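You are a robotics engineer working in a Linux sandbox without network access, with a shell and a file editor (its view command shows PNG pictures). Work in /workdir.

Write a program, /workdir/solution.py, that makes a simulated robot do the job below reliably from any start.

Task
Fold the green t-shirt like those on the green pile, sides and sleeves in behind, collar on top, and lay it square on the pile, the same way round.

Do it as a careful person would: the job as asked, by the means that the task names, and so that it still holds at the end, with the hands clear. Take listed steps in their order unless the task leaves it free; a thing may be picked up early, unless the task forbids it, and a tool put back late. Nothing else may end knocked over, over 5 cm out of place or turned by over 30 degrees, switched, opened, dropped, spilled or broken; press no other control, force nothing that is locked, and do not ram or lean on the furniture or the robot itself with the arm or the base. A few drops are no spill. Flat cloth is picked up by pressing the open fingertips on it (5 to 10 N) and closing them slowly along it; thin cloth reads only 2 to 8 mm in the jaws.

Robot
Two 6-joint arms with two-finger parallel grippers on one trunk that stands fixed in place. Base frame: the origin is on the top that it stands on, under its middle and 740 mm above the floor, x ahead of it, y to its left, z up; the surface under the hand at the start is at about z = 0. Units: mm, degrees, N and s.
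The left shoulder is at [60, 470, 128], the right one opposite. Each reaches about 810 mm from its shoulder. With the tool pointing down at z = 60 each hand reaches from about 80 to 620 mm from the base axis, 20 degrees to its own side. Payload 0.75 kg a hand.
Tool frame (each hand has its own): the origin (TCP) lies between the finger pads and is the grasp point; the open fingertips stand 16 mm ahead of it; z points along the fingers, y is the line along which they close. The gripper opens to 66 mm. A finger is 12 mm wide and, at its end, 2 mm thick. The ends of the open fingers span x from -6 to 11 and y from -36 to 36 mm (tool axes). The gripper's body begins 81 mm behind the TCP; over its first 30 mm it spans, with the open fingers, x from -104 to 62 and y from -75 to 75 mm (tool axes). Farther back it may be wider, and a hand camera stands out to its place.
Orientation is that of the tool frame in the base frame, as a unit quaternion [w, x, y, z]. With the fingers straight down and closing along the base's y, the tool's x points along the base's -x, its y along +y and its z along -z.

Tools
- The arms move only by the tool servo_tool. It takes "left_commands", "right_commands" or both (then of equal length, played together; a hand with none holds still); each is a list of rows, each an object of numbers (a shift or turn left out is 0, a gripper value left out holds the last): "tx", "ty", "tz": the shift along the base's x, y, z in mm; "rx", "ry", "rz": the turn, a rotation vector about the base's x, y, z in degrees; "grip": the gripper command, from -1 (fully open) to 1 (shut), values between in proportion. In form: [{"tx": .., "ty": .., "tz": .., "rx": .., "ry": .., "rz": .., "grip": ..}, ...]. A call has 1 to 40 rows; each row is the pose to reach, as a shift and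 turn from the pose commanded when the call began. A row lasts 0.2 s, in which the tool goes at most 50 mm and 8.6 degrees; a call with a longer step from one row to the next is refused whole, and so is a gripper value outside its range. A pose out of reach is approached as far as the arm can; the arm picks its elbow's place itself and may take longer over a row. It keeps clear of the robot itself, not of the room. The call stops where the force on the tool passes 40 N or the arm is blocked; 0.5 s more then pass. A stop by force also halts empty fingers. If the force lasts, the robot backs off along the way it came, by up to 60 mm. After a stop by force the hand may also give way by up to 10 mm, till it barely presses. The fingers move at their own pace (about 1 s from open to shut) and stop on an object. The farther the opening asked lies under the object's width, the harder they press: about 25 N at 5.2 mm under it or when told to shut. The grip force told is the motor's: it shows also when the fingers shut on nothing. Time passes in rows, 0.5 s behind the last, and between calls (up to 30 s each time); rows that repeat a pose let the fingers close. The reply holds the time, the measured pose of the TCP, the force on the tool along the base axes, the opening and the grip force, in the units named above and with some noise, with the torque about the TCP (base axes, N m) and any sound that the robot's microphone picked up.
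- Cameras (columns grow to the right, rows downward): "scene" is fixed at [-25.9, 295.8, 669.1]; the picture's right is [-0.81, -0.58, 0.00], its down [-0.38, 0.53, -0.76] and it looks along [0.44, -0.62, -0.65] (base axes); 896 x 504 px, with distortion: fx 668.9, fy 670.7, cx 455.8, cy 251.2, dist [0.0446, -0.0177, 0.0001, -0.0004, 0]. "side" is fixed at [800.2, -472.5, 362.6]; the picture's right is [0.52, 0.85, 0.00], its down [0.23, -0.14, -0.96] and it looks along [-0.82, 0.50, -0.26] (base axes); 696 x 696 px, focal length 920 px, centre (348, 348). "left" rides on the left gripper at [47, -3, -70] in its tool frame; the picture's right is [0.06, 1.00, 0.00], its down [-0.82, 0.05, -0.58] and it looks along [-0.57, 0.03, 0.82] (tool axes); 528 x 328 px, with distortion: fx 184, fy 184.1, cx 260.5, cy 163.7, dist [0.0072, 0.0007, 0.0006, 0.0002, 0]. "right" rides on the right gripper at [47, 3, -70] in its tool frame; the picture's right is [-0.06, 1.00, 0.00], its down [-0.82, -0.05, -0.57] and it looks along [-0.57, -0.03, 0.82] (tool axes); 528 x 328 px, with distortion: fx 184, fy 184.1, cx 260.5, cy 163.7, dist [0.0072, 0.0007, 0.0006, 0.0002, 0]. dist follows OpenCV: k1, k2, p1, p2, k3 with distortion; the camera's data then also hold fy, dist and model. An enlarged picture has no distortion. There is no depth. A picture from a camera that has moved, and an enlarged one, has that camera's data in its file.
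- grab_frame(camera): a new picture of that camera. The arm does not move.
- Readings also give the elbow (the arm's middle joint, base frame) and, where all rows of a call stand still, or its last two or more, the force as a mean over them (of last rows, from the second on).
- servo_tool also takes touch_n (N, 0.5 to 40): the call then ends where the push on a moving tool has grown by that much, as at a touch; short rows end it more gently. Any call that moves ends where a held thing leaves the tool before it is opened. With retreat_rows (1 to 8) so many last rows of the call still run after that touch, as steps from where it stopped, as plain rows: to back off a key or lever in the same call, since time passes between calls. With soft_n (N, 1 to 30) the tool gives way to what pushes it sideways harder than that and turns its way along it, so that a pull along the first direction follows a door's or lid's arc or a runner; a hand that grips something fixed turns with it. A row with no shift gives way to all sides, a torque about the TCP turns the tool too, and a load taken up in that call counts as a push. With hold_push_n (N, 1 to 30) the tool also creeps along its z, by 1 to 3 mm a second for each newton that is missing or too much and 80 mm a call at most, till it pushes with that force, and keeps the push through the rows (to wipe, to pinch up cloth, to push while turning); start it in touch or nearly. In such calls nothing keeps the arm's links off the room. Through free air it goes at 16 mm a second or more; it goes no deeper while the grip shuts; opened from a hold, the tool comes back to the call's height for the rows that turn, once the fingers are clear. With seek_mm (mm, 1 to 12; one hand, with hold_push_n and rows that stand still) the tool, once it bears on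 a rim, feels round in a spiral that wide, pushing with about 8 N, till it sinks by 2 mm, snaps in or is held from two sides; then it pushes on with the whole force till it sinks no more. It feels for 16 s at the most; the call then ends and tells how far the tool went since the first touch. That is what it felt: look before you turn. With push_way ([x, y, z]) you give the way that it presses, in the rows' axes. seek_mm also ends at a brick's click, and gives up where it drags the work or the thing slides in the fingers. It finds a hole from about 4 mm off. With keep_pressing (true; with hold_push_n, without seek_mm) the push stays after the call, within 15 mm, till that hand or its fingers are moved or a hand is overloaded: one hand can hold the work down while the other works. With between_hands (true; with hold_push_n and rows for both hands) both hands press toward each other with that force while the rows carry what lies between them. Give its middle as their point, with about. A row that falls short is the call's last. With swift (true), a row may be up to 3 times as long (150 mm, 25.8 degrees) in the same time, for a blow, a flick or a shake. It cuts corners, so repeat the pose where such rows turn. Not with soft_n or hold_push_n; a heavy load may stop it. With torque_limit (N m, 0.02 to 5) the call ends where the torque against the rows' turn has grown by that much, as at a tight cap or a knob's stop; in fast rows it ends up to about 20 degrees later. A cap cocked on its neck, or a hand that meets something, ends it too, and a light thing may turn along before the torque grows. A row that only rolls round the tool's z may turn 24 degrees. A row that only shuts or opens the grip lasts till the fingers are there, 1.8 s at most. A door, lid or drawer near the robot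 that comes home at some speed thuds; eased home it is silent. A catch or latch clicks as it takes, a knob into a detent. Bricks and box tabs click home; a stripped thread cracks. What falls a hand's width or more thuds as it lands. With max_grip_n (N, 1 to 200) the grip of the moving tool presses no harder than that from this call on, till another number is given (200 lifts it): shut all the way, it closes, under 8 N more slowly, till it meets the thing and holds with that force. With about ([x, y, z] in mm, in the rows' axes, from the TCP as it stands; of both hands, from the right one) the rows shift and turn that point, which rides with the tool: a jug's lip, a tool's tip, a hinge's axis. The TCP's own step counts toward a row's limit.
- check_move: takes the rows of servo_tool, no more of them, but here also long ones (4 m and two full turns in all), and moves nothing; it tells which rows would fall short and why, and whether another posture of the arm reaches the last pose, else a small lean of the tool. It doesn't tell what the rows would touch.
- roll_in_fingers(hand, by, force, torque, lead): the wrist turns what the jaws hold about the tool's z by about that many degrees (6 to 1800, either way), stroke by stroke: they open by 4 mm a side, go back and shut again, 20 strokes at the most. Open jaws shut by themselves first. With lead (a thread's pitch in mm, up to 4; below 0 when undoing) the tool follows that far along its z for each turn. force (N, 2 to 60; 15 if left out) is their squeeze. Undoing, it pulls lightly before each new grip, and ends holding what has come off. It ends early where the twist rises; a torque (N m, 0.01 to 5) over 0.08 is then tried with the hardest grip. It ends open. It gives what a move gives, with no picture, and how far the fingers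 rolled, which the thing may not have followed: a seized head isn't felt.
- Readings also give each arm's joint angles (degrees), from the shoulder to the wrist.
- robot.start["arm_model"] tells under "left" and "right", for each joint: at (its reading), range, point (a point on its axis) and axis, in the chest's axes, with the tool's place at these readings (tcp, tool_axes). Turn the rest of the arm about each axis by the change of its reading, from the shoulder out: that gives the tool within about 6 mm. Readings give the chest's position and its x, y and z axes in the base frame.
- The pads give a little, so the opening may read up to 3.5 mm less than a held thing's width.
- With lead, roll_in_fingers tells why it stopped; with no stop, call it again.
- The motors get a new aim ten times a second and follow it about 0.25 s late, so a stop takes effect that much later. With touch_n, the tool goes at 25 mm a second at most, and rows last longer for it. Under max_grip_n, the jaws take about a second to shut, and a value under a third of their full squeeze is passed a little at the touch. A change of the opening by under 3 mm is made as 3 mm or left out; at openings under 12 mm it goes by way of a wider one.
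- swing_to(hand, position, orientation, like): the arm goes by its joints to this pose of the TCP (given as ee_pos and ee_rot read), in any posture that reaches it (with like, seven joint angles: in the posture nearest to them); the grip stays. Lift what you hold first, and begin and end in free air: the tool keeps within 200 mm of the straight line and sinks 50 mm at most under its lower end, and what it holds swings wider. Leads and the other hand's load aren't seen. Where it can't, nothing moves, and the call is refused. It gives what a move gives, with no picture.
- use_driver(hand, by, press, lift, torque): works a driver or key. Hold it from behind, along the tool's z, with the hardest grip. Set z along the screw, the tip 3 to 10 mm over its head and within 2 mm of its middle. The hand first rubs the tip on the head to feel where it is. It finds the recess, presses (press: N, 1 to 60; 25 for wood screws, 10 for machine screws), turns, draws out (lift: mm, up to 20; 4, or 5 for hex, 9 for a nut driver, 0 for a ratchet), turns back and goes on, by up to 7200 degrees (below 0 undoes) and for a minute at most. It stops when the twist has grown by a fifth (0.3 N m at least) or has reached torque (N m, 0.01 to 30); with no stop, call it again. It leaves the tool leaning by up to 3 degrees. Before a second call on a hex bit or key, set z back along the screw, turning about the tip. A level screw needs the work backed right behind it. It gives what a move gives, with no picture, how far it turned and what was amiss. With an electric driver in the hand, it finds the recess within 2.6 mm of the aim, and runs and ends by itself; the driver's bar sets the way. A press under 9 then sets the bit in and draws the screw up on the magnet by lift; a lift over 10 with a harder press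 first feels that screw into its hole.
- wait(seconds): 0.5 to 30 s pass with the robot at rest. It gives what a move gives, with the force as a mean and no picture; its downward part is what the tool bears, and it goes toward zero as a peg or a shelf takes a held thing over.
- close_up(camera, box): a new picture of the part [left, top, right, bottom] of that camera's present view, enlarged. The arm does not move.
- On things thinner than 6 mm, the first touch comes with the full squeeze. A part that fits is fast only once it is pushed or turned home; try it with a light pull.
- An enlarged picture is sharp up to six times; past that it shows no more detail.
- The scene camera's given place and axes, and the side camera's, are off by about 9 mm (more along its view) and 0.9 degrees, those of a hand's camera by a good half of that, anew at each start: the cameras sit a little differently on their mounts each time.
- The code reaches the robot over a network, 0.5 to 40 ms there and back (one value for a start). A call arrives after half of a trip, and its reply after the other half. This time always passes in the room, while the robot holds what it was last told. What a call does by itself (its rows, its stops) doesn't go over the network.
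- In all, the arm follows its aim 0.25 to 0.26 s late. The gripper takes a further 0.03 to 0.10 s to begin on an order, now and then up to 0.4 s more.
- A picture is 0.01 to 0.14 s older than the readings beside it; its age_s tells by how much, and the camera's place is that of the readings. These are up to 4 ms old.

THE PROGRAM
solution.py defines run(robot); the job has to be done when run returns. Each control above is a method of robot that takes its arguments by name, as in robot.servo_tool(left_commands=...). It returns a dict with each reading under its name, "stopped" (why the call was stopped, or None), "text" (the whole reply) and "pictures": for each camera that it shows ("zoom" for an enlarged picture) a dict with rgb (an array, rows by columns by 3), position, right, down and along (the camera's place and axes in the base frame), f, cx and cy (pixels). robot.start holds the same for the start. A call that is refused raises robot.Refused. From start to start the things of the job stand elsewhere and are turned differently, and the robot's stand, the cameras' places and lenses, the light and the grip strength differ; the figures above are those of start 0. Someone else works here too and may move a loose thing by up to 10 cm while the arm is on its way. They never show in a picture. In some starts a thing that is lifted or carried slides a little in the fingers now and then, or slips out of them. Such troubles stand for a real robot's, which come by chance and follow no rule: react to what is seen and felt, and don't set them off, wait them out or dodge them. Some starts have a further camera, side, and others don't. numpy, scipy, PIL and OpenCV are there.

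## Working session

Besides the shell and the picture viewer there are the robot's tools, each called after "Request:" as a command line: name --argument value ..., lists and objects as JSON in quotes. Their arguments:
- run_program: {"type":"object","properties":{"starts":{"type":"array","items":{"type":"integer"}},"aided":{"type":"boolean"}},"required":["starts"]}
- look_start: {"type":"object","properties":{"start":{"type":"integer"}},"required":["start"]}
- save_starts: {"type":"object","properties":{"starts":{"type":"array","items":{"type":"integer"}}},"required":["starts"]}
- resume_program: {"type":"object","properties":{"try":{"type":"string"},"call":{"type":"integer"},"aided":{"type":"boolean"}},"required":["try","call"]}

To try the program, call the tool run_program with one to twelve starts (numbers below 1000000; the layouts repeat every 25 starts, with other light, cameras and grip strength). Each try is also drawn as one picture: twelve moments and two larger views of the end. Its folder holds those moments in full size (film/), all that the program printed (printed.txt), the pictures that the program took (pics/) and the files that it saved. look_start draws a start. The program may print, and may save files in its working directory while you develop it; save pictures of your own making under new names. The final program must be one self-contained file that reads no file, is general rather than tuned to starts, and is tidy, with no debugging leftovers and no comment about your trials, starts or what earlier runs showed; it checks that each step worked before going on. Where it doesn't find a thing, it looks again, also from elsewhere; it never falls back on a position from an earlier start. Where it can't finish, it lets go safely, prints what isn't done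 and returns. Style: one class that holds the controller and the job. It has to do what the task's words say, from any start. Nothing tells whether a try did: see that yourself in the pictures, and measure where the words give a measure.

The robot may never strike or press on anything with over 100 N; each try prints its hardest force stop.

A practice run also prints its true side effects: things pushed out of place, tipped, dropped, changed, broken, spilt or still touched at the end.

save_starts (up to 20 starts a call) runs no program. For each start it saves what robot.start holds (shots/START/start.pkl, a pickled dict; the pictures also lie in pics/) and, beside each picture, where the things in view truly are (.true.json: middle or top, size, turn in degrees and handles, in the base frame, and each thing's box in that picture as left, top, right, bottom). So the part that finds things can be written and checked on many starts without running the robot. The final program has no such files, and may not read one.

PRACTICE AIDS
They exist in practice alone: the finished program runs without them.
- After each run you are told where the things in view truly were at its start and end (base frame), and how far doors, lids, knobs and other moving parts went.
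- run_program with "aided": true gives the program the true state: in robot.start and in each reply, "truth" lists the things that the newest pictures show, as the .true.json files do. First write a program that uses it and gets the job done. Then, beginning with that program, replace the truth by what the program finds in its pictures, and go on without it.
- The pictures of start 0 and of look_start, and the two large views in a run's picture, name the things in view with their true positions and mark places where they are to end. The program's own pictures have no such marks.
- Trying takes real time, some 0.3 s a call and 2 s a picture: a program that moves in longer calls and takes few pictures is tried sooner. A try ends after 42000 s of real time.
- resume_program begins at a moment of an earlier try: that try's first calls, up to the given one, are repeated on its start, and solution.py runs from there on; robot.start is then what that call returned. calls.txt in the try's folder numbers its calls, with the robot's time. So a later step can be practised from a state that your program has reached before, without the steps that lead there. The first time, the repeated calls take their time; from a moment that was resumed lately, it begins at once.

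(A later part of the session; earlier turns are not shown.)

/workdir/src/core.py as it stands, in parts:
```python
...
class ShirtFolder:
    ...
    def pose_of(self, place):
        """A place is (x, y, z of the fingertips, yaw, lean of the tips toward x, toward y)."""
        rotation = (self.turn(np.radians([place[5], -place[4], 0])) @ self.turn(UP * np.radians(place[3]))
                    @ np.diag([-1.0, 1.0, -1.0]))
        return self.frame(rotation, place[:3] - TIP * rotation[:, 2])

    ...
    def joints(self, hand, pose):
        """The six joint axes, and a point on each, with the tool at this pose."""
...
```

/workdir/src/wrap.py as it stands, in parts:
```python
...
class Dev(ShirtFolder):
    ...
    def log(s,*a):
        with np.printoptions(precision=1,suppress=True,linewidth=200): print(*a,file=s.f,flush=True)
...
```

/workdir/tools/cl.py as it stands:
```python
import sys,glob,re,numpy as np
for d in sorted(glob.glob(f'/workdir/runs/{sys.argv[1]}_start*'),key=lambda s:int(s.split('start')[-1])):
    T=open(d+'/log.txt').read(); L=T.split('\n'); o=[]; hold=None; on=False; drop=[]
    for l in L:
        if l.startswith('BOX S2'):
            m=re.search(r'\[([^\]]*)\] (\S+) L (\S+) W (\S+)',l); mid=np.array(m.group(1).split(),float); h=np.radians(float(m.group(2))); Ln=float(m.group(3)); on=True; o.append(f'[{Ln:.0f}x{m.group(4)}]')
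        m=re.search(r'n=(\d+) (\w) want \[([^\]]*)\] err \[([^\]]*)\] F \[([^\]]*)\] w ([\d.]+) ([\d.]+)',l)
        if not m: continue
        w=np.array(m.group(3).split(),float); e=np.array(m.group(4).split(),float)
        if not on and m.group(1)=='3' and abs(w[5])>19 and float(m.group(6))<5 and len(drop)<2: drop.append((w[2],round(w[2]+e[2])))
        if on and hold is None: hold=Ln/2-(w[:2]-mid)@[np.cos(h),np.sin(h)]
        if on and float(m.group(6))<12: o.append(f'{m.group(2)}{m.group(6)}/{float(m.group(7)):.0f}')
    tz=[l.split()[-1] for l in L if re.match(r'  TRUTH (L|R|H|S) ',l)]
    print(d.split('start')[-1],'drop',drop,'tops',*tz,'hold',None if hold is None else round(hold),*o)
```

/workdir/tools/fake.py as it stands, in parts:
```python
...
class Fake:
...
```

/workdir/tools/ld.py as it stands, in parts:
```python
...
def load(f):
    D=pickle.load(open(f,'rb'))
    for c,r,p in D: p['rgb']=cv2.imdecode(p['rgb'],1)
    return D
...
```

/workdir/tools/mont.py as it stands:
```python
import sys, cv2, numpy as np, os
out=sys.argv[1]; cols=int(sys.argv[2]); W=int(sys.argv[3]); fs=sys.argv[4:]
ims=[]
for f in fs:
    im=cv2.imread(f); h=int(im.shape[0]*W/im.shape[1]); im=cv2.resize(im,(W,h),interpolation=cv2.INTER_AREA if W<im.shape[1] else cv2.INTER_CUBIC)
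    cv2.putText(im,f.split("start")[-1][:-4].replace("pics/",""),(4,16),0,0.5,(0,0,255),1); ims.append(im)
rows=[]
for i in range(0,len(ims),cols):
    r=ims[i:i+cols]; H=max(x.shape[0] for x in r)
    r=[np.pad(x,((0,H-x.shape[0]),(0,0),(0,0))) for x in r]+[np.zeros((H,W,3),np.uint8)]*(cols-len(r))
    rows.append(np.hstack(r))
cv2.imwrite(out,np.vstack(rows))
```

```bash
cd /workdir && python3 - <<'E'
import pickle,numpy as np
s=pickle.load(open('shots/0/start.pkl','rb'))
print(s['arm_model'])
E
cat tools/dry.py; cat runs/018_start71/printed.txt; tail -30 runs/018_start71/calls.txt | cut -c1-200
```

```text
{'left': {'at': [55.78, 37.08, 0.0, 39.26, 0.05, 105.02, 55.37], 'range': [[-175.0, 175.0], [-104.0, 70.0], [0.0, 0.0], [2.0, 178.0], [-175.0, 175.0], [-105.0, 126.0], [-175.0, 175.0]], 'point': [[60.0, 470.0, -48.0], [60.0, 470.0, 0.0], [60.0, 470.0, 0.0], [188.4, 281.2, 203.5], [297.7, 120.5, 250.7], [352.4, 40.1, 274.3], [350.9, 42.1, 169.6]], 'axis': [[0.0, 0.0, -1.0], [0.8269, 0.5624, 0.0], [0.0, 0.0, 0.0], [0.8269, 0.5624, 0.0], [-0.5465, 0.8035, -0.2362], [0.827, 0.5622, -0.0008], [0.014, -0.0192, 0.9997]], 'slides': [False, False, False, False, False, False, False], 'tcp': [349.7, 43.9, 74.6], 'tool_axes': [[-0.9999, 0.0064, 0.0133], [0.0066, 0.9998, 0.0191], [-0.0132, 0.0192, -0.9997]]}, 'right': {'at': [22.51, -9.87, 0.0, 90.61, 0.02, 100.31, 22.22], 'range': [[-175.0, 175.0], [-104.0, 70.0], [0.0, 0.0], [2.0, 178.0], [-175.0, 175.0], [-105.0, 126.0], [-175.0, 175.0]], 'point': [[60.0, -470.0, -48.0], [60.0, -470.0, 0.0], [60.0, -470.0, 0.0], [66.7, -467.2, 305.8], [249.1, -391.7, 338.0], [340.2, -353.9, 354.1], [338.4, -354.6, 249.3]], 'axis': [[0.0, 0.0, 1.0], [-0.3828, 0.9238, 0.0], [0.0, 0.0, 0.0], [-0.3828, 0.9238, 0.0], [0.9118, 0.3778, 0.1609], [-0.3829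, 0.9238, 0.0004], [-0.0172, -0.0067, -0.9998]], 'slides': [False, False, False, False, False, False, False], 'tcp': [336.9, -355.2, 154.4], 'tool_axes': [[-0.9999, -0.0043, 0.0164], [-0.0044, 1.0, -0.0066], [-0.0164, -0.0067, -0.9998]]}}
# dry run with canned perception: finds programming errors and refused rows
import sys,os,pickle,numpy as np
sys.path.insert(0,'/workdir/tools'); from fake import Fake
os.makedirs('/tmp/dry',exist_ok=True); os.chdir('/tmp/dry')
exec(open('/workdir/solution.py').read())
def box(m,h,L,W,height=12):
    a,b=np.meshgrid(np.arange(-L/2,L/2,2.),np.arange(-W/2,W/2,2.))
    return SimpleNamespace(middle=np.array(m,float),heading=h,length=L,width=W,height=height,view=None,points=np.c_[a.ravel(),b.ravel()])
C=ShirtFolder
def survey(s): s.shirt=np.r_[285,-100,0,TEE.ravel()]
C.survey_shirt=survey
HOME=[float(x) for x in sys.argv[1:4]] or [400,289,6]
def fp(s): s.top=42; s.pile=box(HOME[:2],HOME[2],223,177,32)
C.find_pile=fp
cnt={'n':0}
def cb(s,v,side,line):
    cnt['n']+=1; k=(cnt['n']-1)%3
    if k==0: return np.array([[-74.5,217.6]]*100)
    if k==1: return np.array([[210,166.]]*100)
    return np.zeros((0,2))
C.cloth_beyond=cb
def ov(s,h): v=s.look_from(h,np.r_[s.on_shirt(-155,50+50*SIDE[h]),284,0,0,0]); v['matched']=0; return v
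C.overlook=ov
C.measure=lambda s,v,m,h,z: box(m,h,452,184,z) if z==7 else box(m,h,226,186 if z==12 else 177,z)
C.top_of=lambda s,b:70
C.collar_lead=lambda s,b: 3
hold={'n':0}
def holds(s,least): hold['n']+=1; return least not in(1.5,5.4)
C.holds=holds
run(Fake(0))
cwd /workdir/runs/018_start71
The shirt lies folded on the pile.
123 213.6 s servo_tool
124 221.4 s servo_tool
125 223.5 s servo_tool
126 224.9 s servo_tool
127 226.2 s servo_tool
128 227.7 s servo_tool
129 228.8 s servo_tool
130 230.2 s servo_tool
131 231.4 s servo_tool
132 232.7 s servo_tool
133 234.8 s servo_tool
134 235.9 s servo_tool
135 239.6 s servo_tool
136 242.8 s servo_tool
137 243.8 s wait
138 243.8 s grab_frame
139 243.9 s grab_frame
140 245.1 s servo_tool
141 248.8 s servo_tool
142 249.9 s servo_tool
143 251.4 s servo_tool
144 252.3 s servo_tool
145 253.6 s servo_tool
146 254.9 s servo_tool
147 256.0 s servo_tool
148 257.3 s servo_tool
149 260.3 s servo_tool
150 261.3 s wait
151 261.3 s grab_frame
152 262.7 s servo_tool
```

```bash
cd /workdir && for n in 017_start52 017_start59; do echo == $n; grep -n -B4 -A0 "leant" runs/$n/log.txt | cut -c1-230; done; grep -l "out of reach" runs/018*/log.txt; grep -B2 "out of reach" runs/018*/log.txt | cut -c1-300; python3 tools/mont.py view/a.jpg 3 600 runs/018_start71/film/09* runs/018_start71/film/10* runs/018_start71/film/11* runs/017_start52/film/09* runs/017_start59/film/09* runs/018_start63/film/09*
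```

```text
== 017_start52
114-t=184.6 n=7 l want [ 180.8  267.8  129.  -153.5    4.9  -32.6] err [-1.7  1.4  3.1  0.  -1.8  1.5] F [-0.5, -0.5, -2.2] w 35.9 0.1 j [  30   52 -125] 
115-t=184.6 n=7 r want [219.6   7.7 129.  170.5  -4.9  32.6] err [ -4.6  -3.5 -12.4   0.3  -1.5  -2.6] F [-0.1, -0.2, -2.3] w 36.2 0.0 j [  21   50 -119] 
116-t=187.1 n=10 l want [181.5 236.1 153.  -81.5   5.2 -34.6] err [ 7.4  6.4 -1.4  1.9  1.6  2. ] F [2.1, 5.6, -2.0] w 24.0 0.1 j [ 25  47 -43] 
117-t=187.1 n=10 r want [211.   38.3 153.   98.5  -5.2  34.6] err [ 5.  -1.6  7.6 -0.1  2.1 -1.7] F [-1.8, -4.8, -1.0] w 24.3 0.1 j [ 15  53 -40] 
118:   TEXT the left upper arm leant on something, up to 18 N
119-t=188.4 n=2 l want [188.6 188.6  95.  -81.5   5.2 -34.6] err [-2.2 -8.5  7.3 -1.4 -0.1 -1. ] F [-0.1, 0.3, 2.3] w 24.0 0.0 j [ 33  28 -48] 
120-t=188.4 n=2 r want [203.9  85.8  95.   98.5  -5.2  34.6] err [-1.2 -1.4 -3.4 -0.7 -0.1 -0.4] F [-2.8, -5.0, -0.4] w 24.3 0.0 j [ 20  44 -42] 
121:   TEXT the left upper arm leant on something, up to 10 N
== 017_start59
115-t=186.3 n=7 l want [ 194.4  276.2  127.  -151.5    6.   -32.4] err [-8.2  0.5 -4.2 -1.1 -1.6  0.9] F [-0.9, -0.9, -2.7] w 36.5 0.1 j [  28   54 -132] 
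116-t=186.3 n=7 r want [244.4   6.  127.  172.5  -6.   32.4] err [ -3.5  -3.1 -14.7  -0.3  -1.3  -2.8] F [-0.7, 0.9, -2.3] w 36.2 0.1 j [  29   50 -120] 
117-t=189.0 n=10 l want [187.3 236.8 151.  -79.5   6.4 -34.4] err [6.5 4.3 0.5 0.6 0.4 1.8] F [-0.2, 3.4, -3.1] w 24.3 0.1 j [ 23  51 -46] 
118-t=189.0 n=10 r want [223.7  40.2 151.  100.5  -6.4  34.4] err [ 6.9 -3.7  7.  -0.8  2.4 -1.7] F [-1.6, -4.1, -2.0] w 24.0 0.0 j [ 24  51 -39] 
119:   TEXT the left upper arm leant on something, up to 13 N
120-t=189.9 n=2 l want [196.  189.6  93.  -79.5   6.4 -34.4] err [-0.4 -3.6  7.9 -0.1  0.5 -0.9] F [0.0, -0.5, 2.2] w 24.3 0.0 j [ 29  30 -48] 
121-t=189.9 n=2 r want [215.   87.4  93.  100.5  -6.4  34.4] err [-2.3 -2.9  1.6 -0.2  0.2 -0.5] F [-1.7, -4.4, -0.3] w 24.0 0.1 j [ 28  43 -41] 
122:   TEXT the left upper arm leant on something, up to 5 N
runs/018_start62/log.txt
runs/018_start63/log.txt
runs/018_start64/log.txt
runs/018_start68/log.txt
runs/018_start70/log.txt
runs/018_start72/log.txt
runs/018_start62/log.txt-t=73.2 n=2 l want [ 192.  -145.2  108.    -0.4   -0.3  -40. ] err [  2.   -2.  -11.3   0.5   0.1   1.1] F [0.0, -0.1, -2.3] w 36.2 0.0 j [19 37 66] 
runs/018_start62/log.txt-t=75.0 n=6 l want [126.4   1.2 284.   -0.4   0.3  -2. ] err [  9.7 -10.4  14.2   0.3   0.2  -2.7] F [0.2, 3.0, -0.8] w 65.9 0.0 j [  2 123  82] 
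runs/018_start62/log.txt:   TEXT left hand out of reach, approached as far as the arm can: row 6 (row 6: the arm is stretched; short by 9.0 mm and 1.0 degrees)
--
runs/018_start63/log.txt-t=73.4 n=2 l want [ 193.9 -143.9  108.    -0.4   -0.3  -40. ] err [ -0.8  -0.3 -15.   -0.1  -0.8   1.4] F [-0.3, 0.9, -3.1] w 35.7 0.1 j [13 36 60] 
runs/018_start63/log.txt-t=75.7 n=6 l want [128.7   1.2 284.   -0.4   0.3  -2. ] err [  6.1 -14.9  12.7  -1.2   1.2  -3.4] F [-0.2, 3.8, -1.3] w 65.8 0.1 j [ -6 121  77] 
runs/018_start63/log.txt:   TEXT left hand out of reach, approached as far as the arm can: row 6 (row 6: the arm is stretched; short by 10.0 mm and 2.0 degrees)
--
runs/018_start64/log.txt-t=72.1 n=2 l want [ 197.9 -139.6  108.     0.2    0.1  -40. ] err [ -1.   -1.4 -19.    0.   -0.3   1.7] F [-0.3, 0.3, -2.5] w 36.0 0.1 j [15 35 61] 
runs/018_start64/log.txt-t=73.9 n=6 l want [130.6   3.1 284.    0.2   0.3  -2. ] err [  4.  -11.3  17.1  -1.    0.5  -3.1] F [-0.2, 4.2, -1.5] w 66.0 0.1 j [ -2 121  78] 
runs/018_start64/log.txt:   TEXT left hand out of reach, approached as far as the arm can: row 6 (row 6: the arm is stretched; short by 8.0 mm and 1.0 degrees)
--
runs/018_start68/log.txt-t=72.2 n=2 l want [ 197.2 -140.7  108.    -0.6   -0.4  -40. ] err [-2.3 -1.5 -0.9 -0.4 -0.4  0.4] F [0.3, 0.7, -1.9] w 36.1 0.0 j [19 38 59] 
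runs/018_start68/log.txt-t=74.0 n=6 l want [132.7   1.1 284.   -0.6   0.5  -3. ] err [  3.5 -12.   16.5  -0.1   0.3  -2.6] F [0.0, 3.5, -1.5] w 66.0 0.1 j [  1 124  78] 
runs/018_start68/log.txt:   TEXT left hand out of reach, approached as far as the arm can: row 6 (row 6: joint 5 at its end (1 is at the shoulder); short by 5.0 mm and 1.0 degrees)
--
runs/018_start70/log.txt-t=71.2 n=2 l want [ 190.3 -149.3  108.     0.2    0.1  -40. ] err [  1.1  -1.9 -10.2   0.4  -0.3   1.1] F [0.2, -0.9, -2.5] w 36.3 0.0 j [16 37 62] 
runs/018_start70/log.txt-t=73.0 n=6 l want [123.2  -4.4 284.    0.2   0.4  -3. ] err [ 0.6 -9.9 16.3 -0.6  0.2 -3.1] F [-0.6, 4.3, -1.9] w 65.9 0.0 j [  1 121  79] 
runs/018_start70/log.txt:   TEXT left hand out of reach, approached as far as the arm can: row 6 (row 6: joint 5 at its end (1 is at the shoulder); short by 6.0 mm and 1.0 degrees)
--
runs/018_start72/log.txt-t=72.9 n=2 l want [ 190.4 -147.   108.     0.2    0.1  -40. ] err [ 0.7 -0.2 -7.9 -0.2 -0.2  0.8] F [1.0, 0.0, -2.7] w 36.3 0.0 j [15 36 66] 
runs/018_start72/log.txt-t=74.8 n=6 l want [123.4  -3.6 284.    0.2   0.4  -3. ] err [  5.5 -12.9  13.2  -0.8   0.1  -3.2] F [-0.1, 2.9, -2.0] w 65.9 0.0 j [ -1 120  83] 
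runs/018_start72/log.txt:   TEXT left hand out of reach, approached as far as the arm can: row 6 (row 6: the arm is stretched; short by 10.0 mm and 2.0 degrees)
```

View /workdir/view/a.jpg

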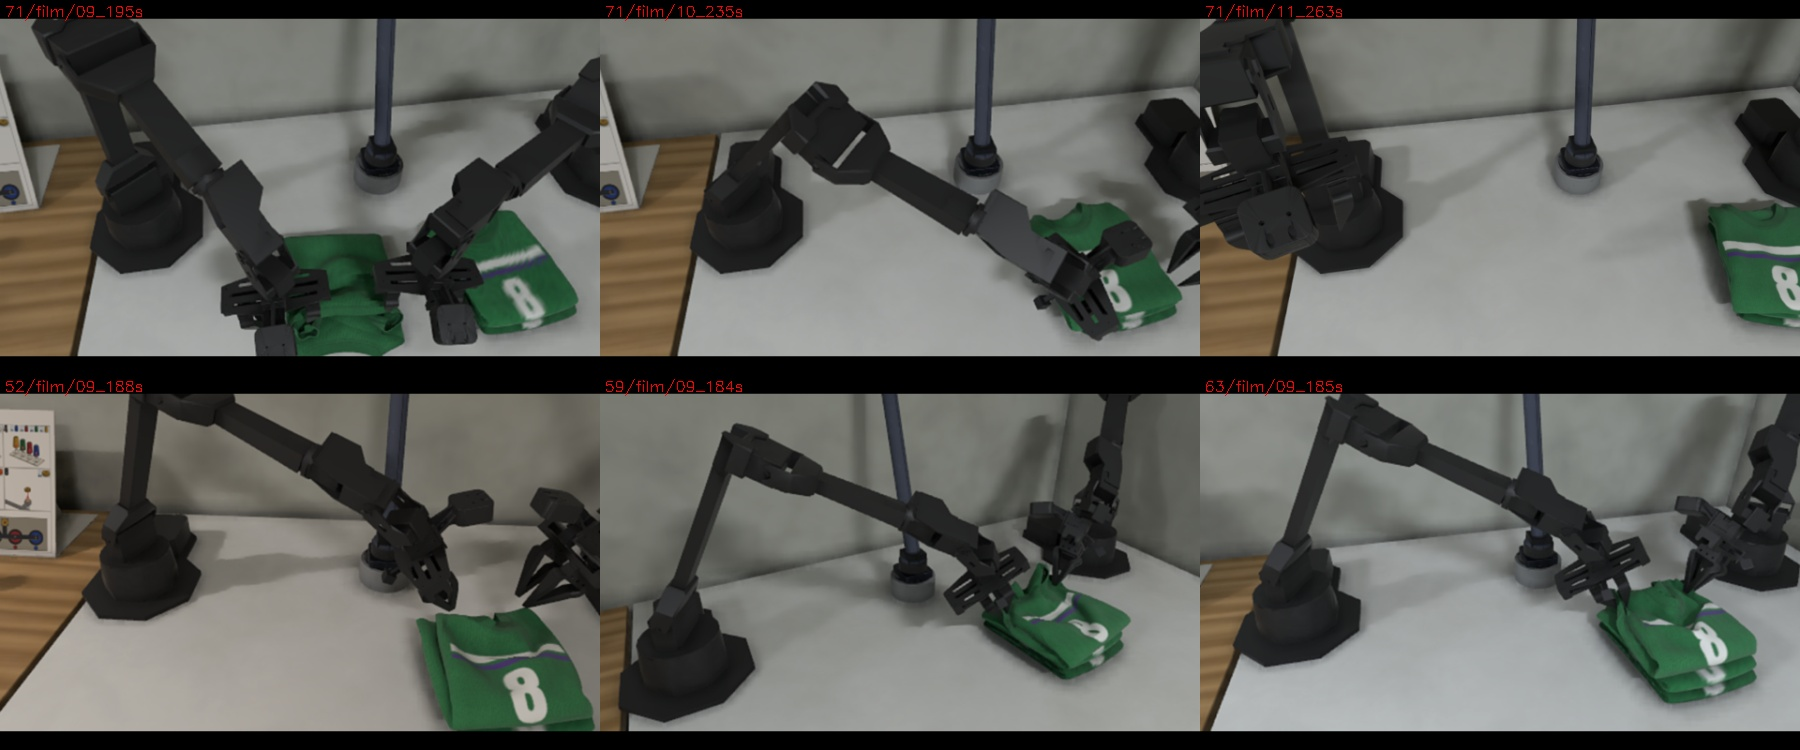

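```bash
cd /workdir && cat > tools/skew.py <<'E'
import sys,glob,re,pickle,numpy as np
np.set_printoptions(precision=0,suppress=True,linewidth=200)
rows=[]
for run in sys.argv[1:]:
  for d in glob.glob(f'/workdir/runs/{run}_start*'):
    try: V=pickle.load(open(d+'/views.pkl','rb'))
    except Exception: continue
    L=open(d+'/log.txt').read().split('\n')
    rel=[l for l in L if l.startswith('  REL sm')]
    if not rel: continue
    c=np.array([[float(x) for x in p.split(',')] for p in rel[-1].split()[2:6]])
    c=c[np.lexsort((c[:,1],c[:,0]>0))]; 
    nr,nl=sorted(c[c[:,0]<0],key=lambda p:p[1]); fr,fl=sorted(c[c[:,0]>0],key=lambda p:p[1])
    side=np.degrees(np.arctan2((fr+fl-nr-nl)[1],(fr+fl-nr-nl)[0])); end=-np.degrees(np.arctan2((nl+fl-nr-fr)[0],(nl+fl-nr-fr)[1]))
    i=max(k for k,l in enumerate(L) if l.startswith('BOX S2'))
    b=[l for l in L[:i] if l.startswith('BOX pile')][-1]; p=[l for l in L[:i] if l.startswith('  PILE pile')]
    num=lambda s:[float(x) for x in re.findall(r'-?\d+\.?\d*',s)]
    b=num(b); p=num(p[-1]) if p else [0]*6
    # truth of the pile after the lay
    tops=[]
    for v,e,t in V:
        P=sorted([q for q in t if q['name'].startswith('folded')],key=lambda q:-q['centre'][2]); S=[q for q in t if q['name']=='green t-shirt']
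        if P and S and S[0]['centre'][2]>35: tops.append([*P[0]['centre'][:2],P[0]['yaw']-90])
    s2=num(L[i][6:])
    rows.append((b[0],f"{d[-11:]} meas {np.array(b[:3])} true {np.array(p[:3])} after {np.array(tops[0]) if tops else ''} packet h {s2[2]:5.1f} L {s2[3]:.0f} W {s2[4]:.0f}| side {side:5.1f} end {end:5.1f} near {(nr+nl)/2} far {(fr+fl)/2}"))
for r in sorted(rows): print(r[1])
E
python3 tools/skew.py 018; python3 tools/skew.py 017; python3 tools/skew.py 016
cat > /tmp/elb.py <<'E'
import sys,os,pickle,numpy as np,re,glob
sys.path.insert(0,'/workdir/tools'); from fake import Fake
exec(open('/workdir/src/core.py').read())
s=ShirtFolder(Fake(0)); out=[]
for f in glob.glob('/workdir/runs/01[678]_*/log.txt'):
    L=open(f).read().split('\n')
    for k,l in enumerate(L):
        m=re.match(r't=\S+ n=\d+ l want \[(.*?)\] err \[(.*?)\]',l)
        if m:
            p=np.array(m.group(1).split(),float)+np.array(m.group(2).split(),float)
            e=s.joints('left',s.pose_of(p))[1][2]
            out.append((e[1],e[0],e[2],f[14:25],np.round(p),'leant' in L[k+1]+L[k+2]))
out.sort(key=lambda r:-r[0])
for r in out[:30]: print(np.round(r[:3]),*r[3:])
print()
out.sort(key=lambda r:r[1])
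for r in out[:12]: print(np.round(r[:3]),*r[3:])
E
python3 /tmp/elb.py
```

```text
018_start71 meas [252. 146.  10.] true [252. 144.   8.] after [253. 144.   7.] packet h  -2.0 L 227 W 185| side  -3.5 end  -4.0 near [-91. -14.] far [110. -27.]
018_start63 meas [269. 152.   6.] true [272. 149.   8.] after [271. 148.   8.] packet h  -4.5 L 226 W 185| side -10.5 end  -8.3 near [-92.   9.] far [ 97. -26.]
018_start65 meas [274. 142.   8.] true [270. 145.   8.] after [270. 145.   8.] packet h   0.0 L 224 W 179| side  -6.6 end  -6.9 near [-88.  -6.] far [112. -30.]
018_start69 meas [311. 147.  10.] true [306. 148.  10.] after [306. 147.  10.] packet h   0.5 L 232 W 186| side   5.8 end   3.0 near [-89.  -4.] far [108.  16.]
018_start64 meas [316. 147.   9.] true [316. 141.   9.] after [306. 115.  12.] packet h  -3.0 L 220 W 197| side  -2.0 end  -1.2 near [-96.  -9.] far [104. -16.]
018_start73 meas [318. 149.  10.] true [312. 149.  10.] after [311. 148.  11.] packet h  -1.5 L 226 W 195| side   0.0 end   0.4 near [-88.   0.] far [108.   0.]
018_start70 meas [321. 144.   9.] true [323. 146.   9.] after [321. 142.  10.] packet h   3.0 L 214 W 179| side   7.5 end   4.1 near [-93.  -6.] far [96. 19.]
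018_start72 meas [346. 145.  10.] true [348. 148.   8.] after [342. 135.   7.] packet h   4.0 L 219 W 167| side   1.4 end   5.1 near [-82. -12.] far [121.  -7.]
018_start67 meas [382. 148.   9.] true [376. 152.   9.] after [376. 153.  11.] packet h   0.0 L 218 W 189| side   5.1 end   4.4 near [-94.  -6.] far [103.  12.]
018_start62 meas [406. 146.  10.] true [407. 142.  10.] after [401. 130.  10.] packet h   2.5 L 220 W 191| side   2.7 end   4.2 near [-84.  -8.] far [105.   1.]
018_start66 meas [419. 146.   9.] true [418. 143.   9.] after [417. 142.   9.] packet h  -1.5 L 224 W 177| side   1.4 end   3.3 near [-90.   1.] far [110.   6.]
018_start68 meas [423. 146.   8.] true [417. 146.   9.] after [410. 127.  12.] packet h  -2.5 L 218 W 197| side   1.0 end   0.3 near [-92.  -3.] far [108.   0.]
017_start52 meas [258. 146.   8.] true [255. 143.   8.] after [255. 143.   8.] packet h  -6.0 L 238 W 195| side  -3.2 end   1.5 near [-82.  -5.] far [104. -16.]
017_start59 meas [266. 150.  10.] true [262. 153.   9.] after [262. 152.   9.] packet h  -2.0 L 234 W 193| side   3.1 end   3.1 near [-92. -12.] far [112.  -2.]
017_start61 meas [323. 145.   8.] true [324. 147.   8.] after [324. 147.   8.] packet h   0.0 L 232 W 191| side  13.6 end   5.1 near [-74. -11.] far [120.  36.]
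017_start57 meas [348. 148.  10.] true [352. 145.   7.] after [351. 141.   7.] packet h  -2.5 L 235 W 180| side   7.9 end   6.8 near [-92. -20.] far [108.   8.]
017_start54 meas [366. 142.   6.] true [368. 142.   5.] after [365. 133.   6.] packet h  -3.0 L 231 W 174| side   1.1 end   3.3 near [-92.  -1.] far [110.   3.]
017_start53 meas [366. 148.  10.] true [363. 145.   8.] after [363. 144.   8.] packet h  -3.0 L 230 W 187| side  13.2 end  13.3 near [-88. -38.] far [107.   8.]
017_start55 meas [384. 146.   8.] true [381. 146.   8.] after [381. 146.   8.] packet h  -0.5 L 230 W 177| side   4.7 end   3.4 near [-98. -16.] far [102.   0.]
017_start50 meas [388. 154.   8.] true [390. 156.   7.] after [390. 155.   7.] packet h   0.0 L 232 W 179| side   6.6 end   4.0 near [-90.  -8.] far [109.  15.]
017_start58 meas [406. 151.  10.] true [407. 149.   9.] after [407. 149.   9.] packet h  -3.5 L 236 W 193| side   3.9 end   3.4 near [-96.  -9.] far [108.   5.]
017_start51 meas [411. 148.   8.] true [410. 146.   9.] after [410. 144.   9.] packet h  -1.5 L 224 W 176| side   4.2 end   0.8 near [-88.  -7.] far [101.   7.]
017_start60 meas [418. 148.  10.] true [413. 151.   9.] after [413. 151.   9.] packet h  -1.0 L 221 W 187| side   1.8 end   3.6 near [-91.  -4.] far [100.   2.]Traceback (most recent call last):
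  File "/tmp/elb.py", line 12, in <module>
    out.append((e[1],e[0],e[2],f[14:25],np.round(p),'leant' in L[k+1]+L[k+2]))
                                                                      ~^^^^^
IndexError: list index out of range
```

```bash
cd /workdir && sed -i "s/L\[k+1\]+L\[k+2\]/''.join(L[k+1:k+3])/" /tmp/elb.py && python3 /tmp/elb.py; python3 - <<'E'
import pickle,glob,numpy as np,re
np.set_printoptions(precision=0,suppress=True,linewidth=200)
for d in sorted(glob.glob('/workdir/runs/018_start*')):
    V=pickle.load(open(d+'/views.pkl','rb'))
    last=None
    for v,e,t in V:
        S=[q for q in t if q['name']=='green t-shirt']
        if S and S[0]['centre'][2]<35 and v['hand']=='right': last=S[0]
    c=np.array(last['corners'])[:,:2]; c-=c.mean(0)
    nr,nl=sorted(c[c[:,0]<0],key=lambda p:p[1]); fr,fl=sorted(c[c[:,0]>0],key=lambda p:p[1])
    side=np.degrees(np.arctan2((fr+fl-nr-nl)[1],(fr+fl-nr-nl)[0])); 
    f=lambda a,b:-np.degrees(np.arctan2((a-b)[0],(a-b)[1]))
    print(d[-7:],[l for l in open(d+'/log.txt') if l.startswith('BOX S2')][-1][:50],'side %.1f fold %.1f open %.1f'%(side,f(nl,nr),f(fl,fr)),np.mean(last['corners'],0),last['neck'])
print(last)
E
```

```text
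[573. -21. 404.] 018_start71 [174. 228. 137. -81.   5. -34.] False
[572. -48. 395.] 018_start71 [ 187.  261.  136. -103.    7.  -31.] True
[572. -56. 392.] 018_start71 [ 166.  278.  116. -153.    2.  -29.] True
[571. -35. 400.] 017_start52 [189. 242. 152. -80.   7. -33.] True
[569. -78. 382.] 016_start46 [ 172.  286.  119. -153.    4.  -32.] False
[566. -33. 403.] 017_start59 [194. 241. 152. -79.   7. -33.] True
[565. -55. 395.] 017_start52 [ 179.  269.  132. -154.    3.  -31.] False
[565. -25. 406.] 017_start59 [186. 234. 132. -79.   6. -33.] False
[564. -24. 406.] 017_start52 [182. 231. 137. -82.   4. -34.] False
[562. -60. 394.] 016_start40 [ 181.  271.  130. -154.    3.  -32.] False
[560. -56. 396.] 016_start38 [ 180.  269.  126. -155.    3.  -32.] False
[558. -61. 395.] 017_start59 [ 186.  277.  123. -153.    4.  -32.] False
[557. -21. 410.] 016_start46 [173. 252.  94. -80.   2. -30.] False
[557. -42. 403.] 018_start63 [195. 251. 150. -83.   4. -33.] False
[555. -52. 399.] 018_start65 [ 187.  269.  128. -155.    3.  -32.] False
[553. -23. 410.] 018_start65 [202. 232. 155. -81.   5. -33.] False
[552. -25. 410.] 016_start38 [188. 241. 116. -82.   4. -33.] False
[552. -31. 408.] 018_start63 [192. 242. 135. -84.   3. -34.] False
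[550. -17. 413.] 016_start40 [190. 234. 118. -81.   4. -33.] False
[549. -19. 413.] 018_start65 [198. 227. 143. -82.   4. -34.] False
[547.  -6. 416.] 016_start46 [187. 219. 115. -81.   4. -34.] False
[547. -51. 402.] 018_start63 [ 189.  272.  124. -156.    2.  -31.] False
[543. -11. 416.] 016_start38 [193. 223. 122. -82.   3. -34.] False
[541.  -2. 419.] 016_start40 [194. 213. 124. -82.   4. -34.] False
[532.  20. 425.] 018_start71 [182. 195.  95. -81.   6. -33.] False
[532.  10. 423.] 018_start63 [199. 305. 263.  -1.   1.   1.] False
[531.  10. 423.] 016_start40 [200. 305. 264.  -1.   1.   1.] False
[530.  12. 424.] 018_start73 [195. 301. 264.  -1.  -0.   1.] False
[530.  11. 424.] 017_start53 [198. 304. 264.  -0.   0.   1.] False
[530.  11. 424.] 018_start69 [199. 303. 263.  -0.   0.   0.] False

[569. -78. 382.] 016_start46 [ 172.  286.  119. -153.    4.  -32.] False
[558. -61. 395.] 017_start59 [ 186.  277.  123. -153.    4.  -32.] False
[562. -60. 394.] 016_start40 [ 181.  271.  130. -154.    3.  -32.] False
[560. -56. 396.] 016_start38 [ 180.  269.  126. -155.    3.  -32.] False
[572. -56. 392.] 018_start71 [ 166.  278.  116. -153.    2.  -29.] True
[565. -55. 395.] 017_start52 [ 179.  269.  132. -154.    3.  -31.] False
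[555. -52. 399.] 018_start65 [ 187.  269.  128. -155.    3.  -32.] False
[547. -51. 402.] 018_start63 [ 189.  272.  124. -156.    2.  -31.] False
[572. -48. 395.] 018_start71 [ 187.  261.  136. -103.    7.  -31.] True
[557. -42. 403.] 018_start63 [195. 251. 150. -83.   4. -33.] False
[571. -35. 400.] 017_start52 [189. 242. 152. -80.   7. -33.] True
[566. -33. 403.] 017_start59 [194. 241. 152. -79.   7. -33.] True
start62 BOX S2 [ 263.2 -128.1] 2.5 L 220.2 W 191.2 fill 0. side 2.8 fold 2.2 open 1.2 [ 261. -127.    6.] [369.0, -119.0, 2.0]
start63 BOX S2 [ 262.4 -129.2] -4.5 L 226.0 W 185.0 fill 0 side -2.0 fold -4.8 open -3.0 [ 257. -129.   10.] [368.0, -127.0, 2.0]
start64 BOX S2 [ 253.2 -134.1] -3.0 L 219.5 W 196.8 fill 0 side -2.8 fold -3.0 open -2.0 [ 247. -139.   12.] [354.0, -140.0, 2.0]
start65 BOX S2 [ 257. -141.] 0.0 L 224.0 W 179.0 fill 0.94 side 0.4 fold 2.3 open 3.1 [ 253. -139.   10.] [362.0, -147.0, 2.0]
start66 BOX S2 [ 259.7 -128.3] -1.5 L 224.0 W 177.0 fill 0 side 0.7 fold -1.7 open 0.3 [ 256. -132.   15.] [360.0, -130.0, 2.0]
start67 BOX S2 [ 260.8 -130.9] 0.0 L 217.7 W 189.4 fill 0. side 1.3 fold 0.9 open 1.9 [ 255. -126.   14.] [361.0, -122.0, 2.0]
start68 BOX S2 [ 259.3 -132.1] -2.5 L 218.0 W 197.0 fill 0 side -2.6 fold 0.6 open -1.8 [ 256. -134.   18.] [359.0, -136.0, 2.0]
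start69 BOX S2 [ 261.2 -130. ] 0.5 L 231.6 W 186.5 fill 0. side 1.6 fold -0.3 open 1.9 [ 255. -127.   10.] [369.0, -129.0, 2.0]
start70 BOX S2 [ 260.2 -137. ] 3.0 L 214.0 W 179.0 fill 0. side 2.2 fold 0.3 open 4.9 [ 264. -132.   12.] [362.0, -138.0, 2.0]
start71 BOX S2 [ 255.5 -131. ] -2.0 L 226.8 W 184.7 fill 0 side -3.6 fold -4.3 open -3.2 [ 254. -134.   10.] [361.0, -149.0, 2.0]
start72 BOX S2 [ 268.2 -139.1] 4.0 L 219.0 W 167.1 fill 0. side 3.5 fold 1.4 open 4.9 [ 268. -136.   12.] [372.0, -144.0, 2.0]
start73 BOX S2 [ 260.1 -133.8] -1.5 L 226.0 W 195.0 fill 0 side 0.9 fold -3.0 open 0.6 [ 254. -128.   10.] [363.0, -132.0, 2.0]
{'name': 'green t-shirt', 'centre': [251.0, -131.0, 11.0], 'corners': [[159.0, -36.0, 7.0], [149.0, -224.0, 18.0], [356.0, -222.0, 5.0], [354.0, -32.0, 8.0]], 'top_z': 35.0, 'own_corners': [[348.0, -174.0, 7.0], [352.0, -78.0, 20.0], [293.0, -175.0, 10.0], [273.0, -84.0, 11.0]], 'lies_open': 0.29, 'neck': [363.0, -132.0, 2.0]}
```

```bash
cd /workdir && python3 tools/mont.py view/a.jpg 4 400 $(for d in runs/018_start*; do ls $d/v*_S2_top.jpg | tail -1; done)
```

```text
(no output)
```

View /workdir/view/a.jpg

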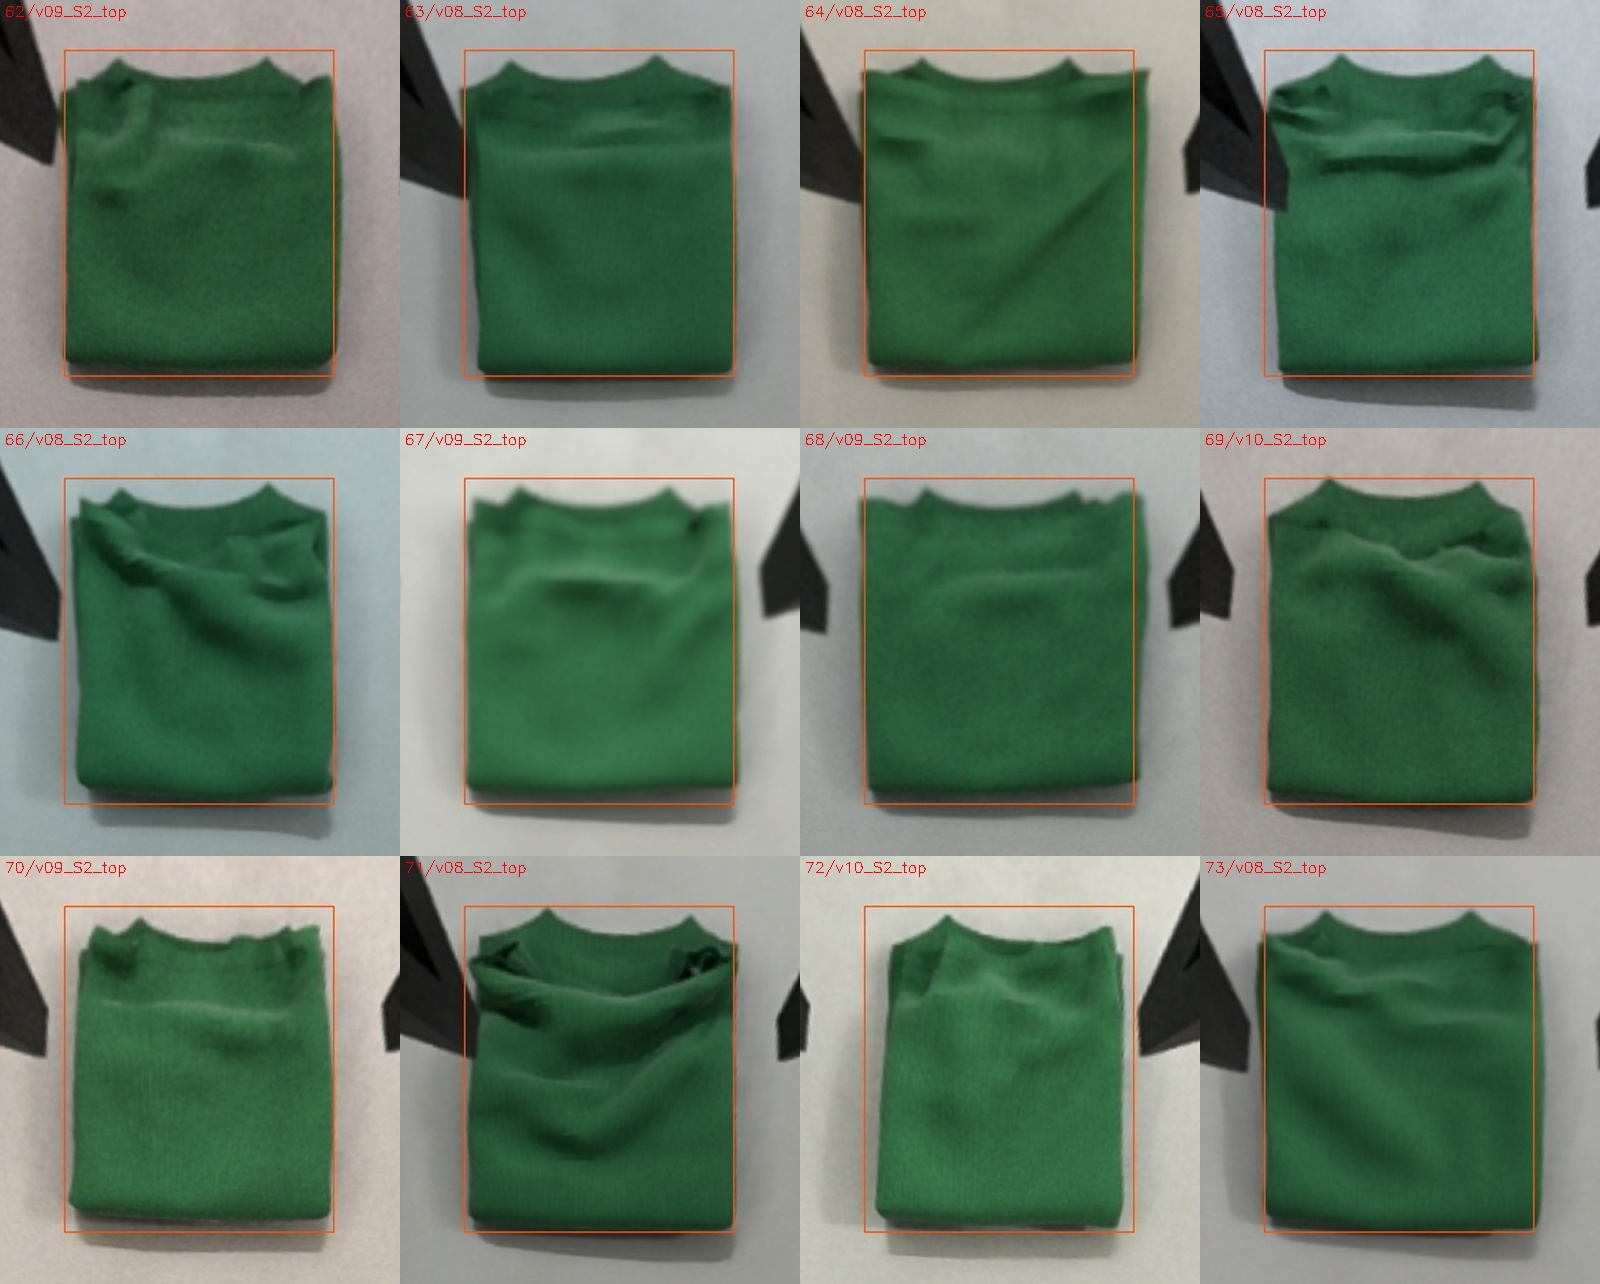

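```bash
cd /workdir && grep -B2 -h "WEAK" runs/018_start{62,69,72}/log.txt | cut -c1-170; python3 tools/cl.py 018 2>&1 | tail -14
```

```text
t=177.1 n=15 l want [327.5 -58.5   8.7  -3.   -1.3 -24.8] err [-0.3 -4.1 -2.   0.2  0.4 -0.9] F [2.2, -2.1, 7.6] w 3.8 32.0 j [21 46 46] 
t=177.1 n=15 r want [ 320.1 -199.6    8.7   -3.     1.3   24.8] err [ 3.4  1.6 -4.8 -0.2  0.2  0.5] F [-0.8, -1.6, 8.5] w 6.6 14.4 j [34 31  9] 
WEAK 5.4
--
t=204.1 n=15 l want [332.  -58.7   8.7  -1.5  -0.7 -24.8] err [ 1.  -3.1 -2.9  0.2  0.7 -0.7] F [-0.2, 2.7, 8.6] w 6.6 7.2 j [21 48 44] 
t=204.1 n=15 r want [ 328.4 -197.8    8.7   -1.5    0.7   24.8] err [ 2.9  1.5 -7.6 -0.6  0.4  0.5] F [-0.4, -0.7, 8.7] w 4.3 33.2 j [36 33  9] 
WEAK 5.4
--
t=226.6 n=15 l want [330.9 -61.5   8.7  -1.5  -0.7 -24.8] err [ 0.7 -1.7 -3.   0.2  0.3 -0.7] F [0.9, 0.0, 9.0] w 7.0 6.4 j [21 48 44] 
t=226.6 n=15 r want [ 327.5 -192.9    8.7   -1.5    0.7   24.8] err [ 1.9  1.2 -7.7 -0.2  0.3  0.9] F [-0.6, -1.3, 8.0] w 4.3 32.6 j [36 33  8] 
WEAK 4.4
--
t=173.4 n=15 l want [326.5 -69.1   8.7   3.    1.3 -24.8] err [ 0.9 -2.9 -5.7  0.5  0.5 -0.8] F [0.6, 0.3, 7.7] w 4.3 10.6 j [15 44 56] 
t=173.4 n=15 r want [ 333.  -194.1    8.7    3.    -1.3   24.8] err [ 3.8 -0.4 -3.4 -0.3  0.7  0.5] F [1.9, -1.0, 8.5] w 6.2 17.9 j [40 36  0] 
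WEAK 5.4
--
t=196.2 n=15 l want [322.7 -72.9   8.7   3.    1.3 -24.8] err [ 0.7 -2.8 -6.5  0.6  0.8 -0.8] F [-1.1, 0.8, 6.6] w 4.3 33.1 j [14 44 57] 
t=196.2 n=15 r want [ 329.  -193.2    8.7    3.    -1.3   24.8] err [ 3.8 -0.1 -3.5 -0.7  0.5  0.5] F [0.9, -0.8, 9.1] w 6.2 15.7 j [40 36  0] 
WEAK 4.4
62 drop [(np.float64(28.0), 20), (np.float64(36.0), 37)] tops 27.0 33.0 41.0 39.0 hold 48 [222x191.2] l3.8/32 r6.6/14 l3.7/33 r6.4/15 [220x191.2] l6.9/16 r6.6/26 l6.6/14 r6.1/25 l6.6/15 r6.1/24 l6.7/15 r6.2/26
63 drop [(np.float64(28.0), 24), (np.float64(36.0), 35)] tops 20.0 21.0 37.0 36.0 hold 48 [226x185.0] l7.3/12 r8.0/12 l6.6/10 r7.3/10 l6.6/11 r7.3/10 l6.6/11 r7.3/9
64 drop [(np.float64(28.0), 28), (np.float64(36.0), 36)] tops 20.0 28.0 35.0 34.0 hold 48 [220x196.8] l7.8/12 r7.8/11 l6.9/9 r6.9/8 l6.6/8 r6.9/8 l6.9/9 r7.8/10
65 drop [(np.float64(28.0), 27), (np.float64(36.0), 45)] tops 34.0 33.0 38.0 36.0 hold 48 [224x179.0] l6.5/19 r7.6/21 l5.9/18 r6.8/19 l5.8/18 r6.7/18 l5.8/18 r6.7/19
66 drop [(np.float64(28.0), 22), (np.float64(36.0), 41)] tops 25.0 26.0 26.0 50.0 44.0 hold 48 [224x177.0] l6.7/11 r7.4/13 l6.4/10 r6.7/11 l6.4/10 r6.4/11 l6.4/9 r7.0/12
67 drop [(np.float64(28.0), 23), (np.float64(36.0), 38)] tops 19.0 23.0 35.0 33.0 hold 48 [220x189.0] l6.5/17 r6.8/16 l6.5/16 r6.0/14 [218x189.4] l6.8/17 r6.5/17 l6.2/15 r6.0/15 l6.2/15 r5.2/31 l6.2/15 r5.7/31
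68 drop [(np.float64(28.0), 23), (np.float64(36.0), 44)] tops 23.0 23.0 34.0 33.0 hold 48 [220x194.0] l7.9/13 r7.9/14 l6.8/10 r6.9/11 l6.8/10 r6.8/11 [218x197.0] l7.3/11 r8.6/10 l6.8/10 r8.1/8 l6.8/9 r7.9/8 l7.2/11 r8.7/10
69 drop [(np.float64(28.0), 23), (np.float64(36.0), 39)] tops 21.0 26.0 26.0 51.0 50.0 hold 48 [234x183.0] l6.6/7 r4.3/33 l6.2/5 r4.3/33 [232x185.0] l7.0/6 r4.3/33 l6.2/4 r4.3/33 [232x186.5] l7.0/14 r6.2/12 l6.2/12 r5.9/11 l4.7/33 r4.7/33 l4.7/33 r4.7/33
70 drop [(np.float64(28.0), 24), (np.float64(36.0), 36)] tops 29.0 37.0 42.0 36.0 hold 48 [215x180.6] l6.6/13 r6.6/16 l6.6/14 r6.6/15 [214x179.0] l7.0/15 r7.0/18 l6.6/14 r6.6/17 l6.6/14 r6.2/16 l6.6/15 r6.6/17
71 drop [(np.float64(28.0), 22), (np.float64(36.0), 38)] tops 22.0 25.0 33.0 43.0 43.0 hold 48 [227x184.7] l7.3/13 r7.6/13 l6.6/10 r7.0/11 l6.1/9 r6.8/10 l6.5/9 r6.9/10
72 drop [(np.float64(28.0), 25), (np.float64(36.0), 33)] tops 30.0 34.0 43.0 36.0 hold 48 [224x170.8] l4.3/11 r6.2/18 l4.3/11 r6.2/17 [218x169.0] l4.3/33 r6.2/16 l3.9/33 r6.2/15 [219x167.1] l4.3/34 r7.4/15 l4.3/33 r6.6/13 l4.3/32 r6.2/12 l4.3/32 r6.6/14
73 drop [(np.float64(28.0), 30), (np.float64(36.0), 38)] tops 22.0 24.0 37.0 35.0 hold 48 [226x195.0] l7.3/16 r7.3/14 l6.8/14 r6.8/13 l6.5/14 r6.5/12 l6.5/13 r6.8/12
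```

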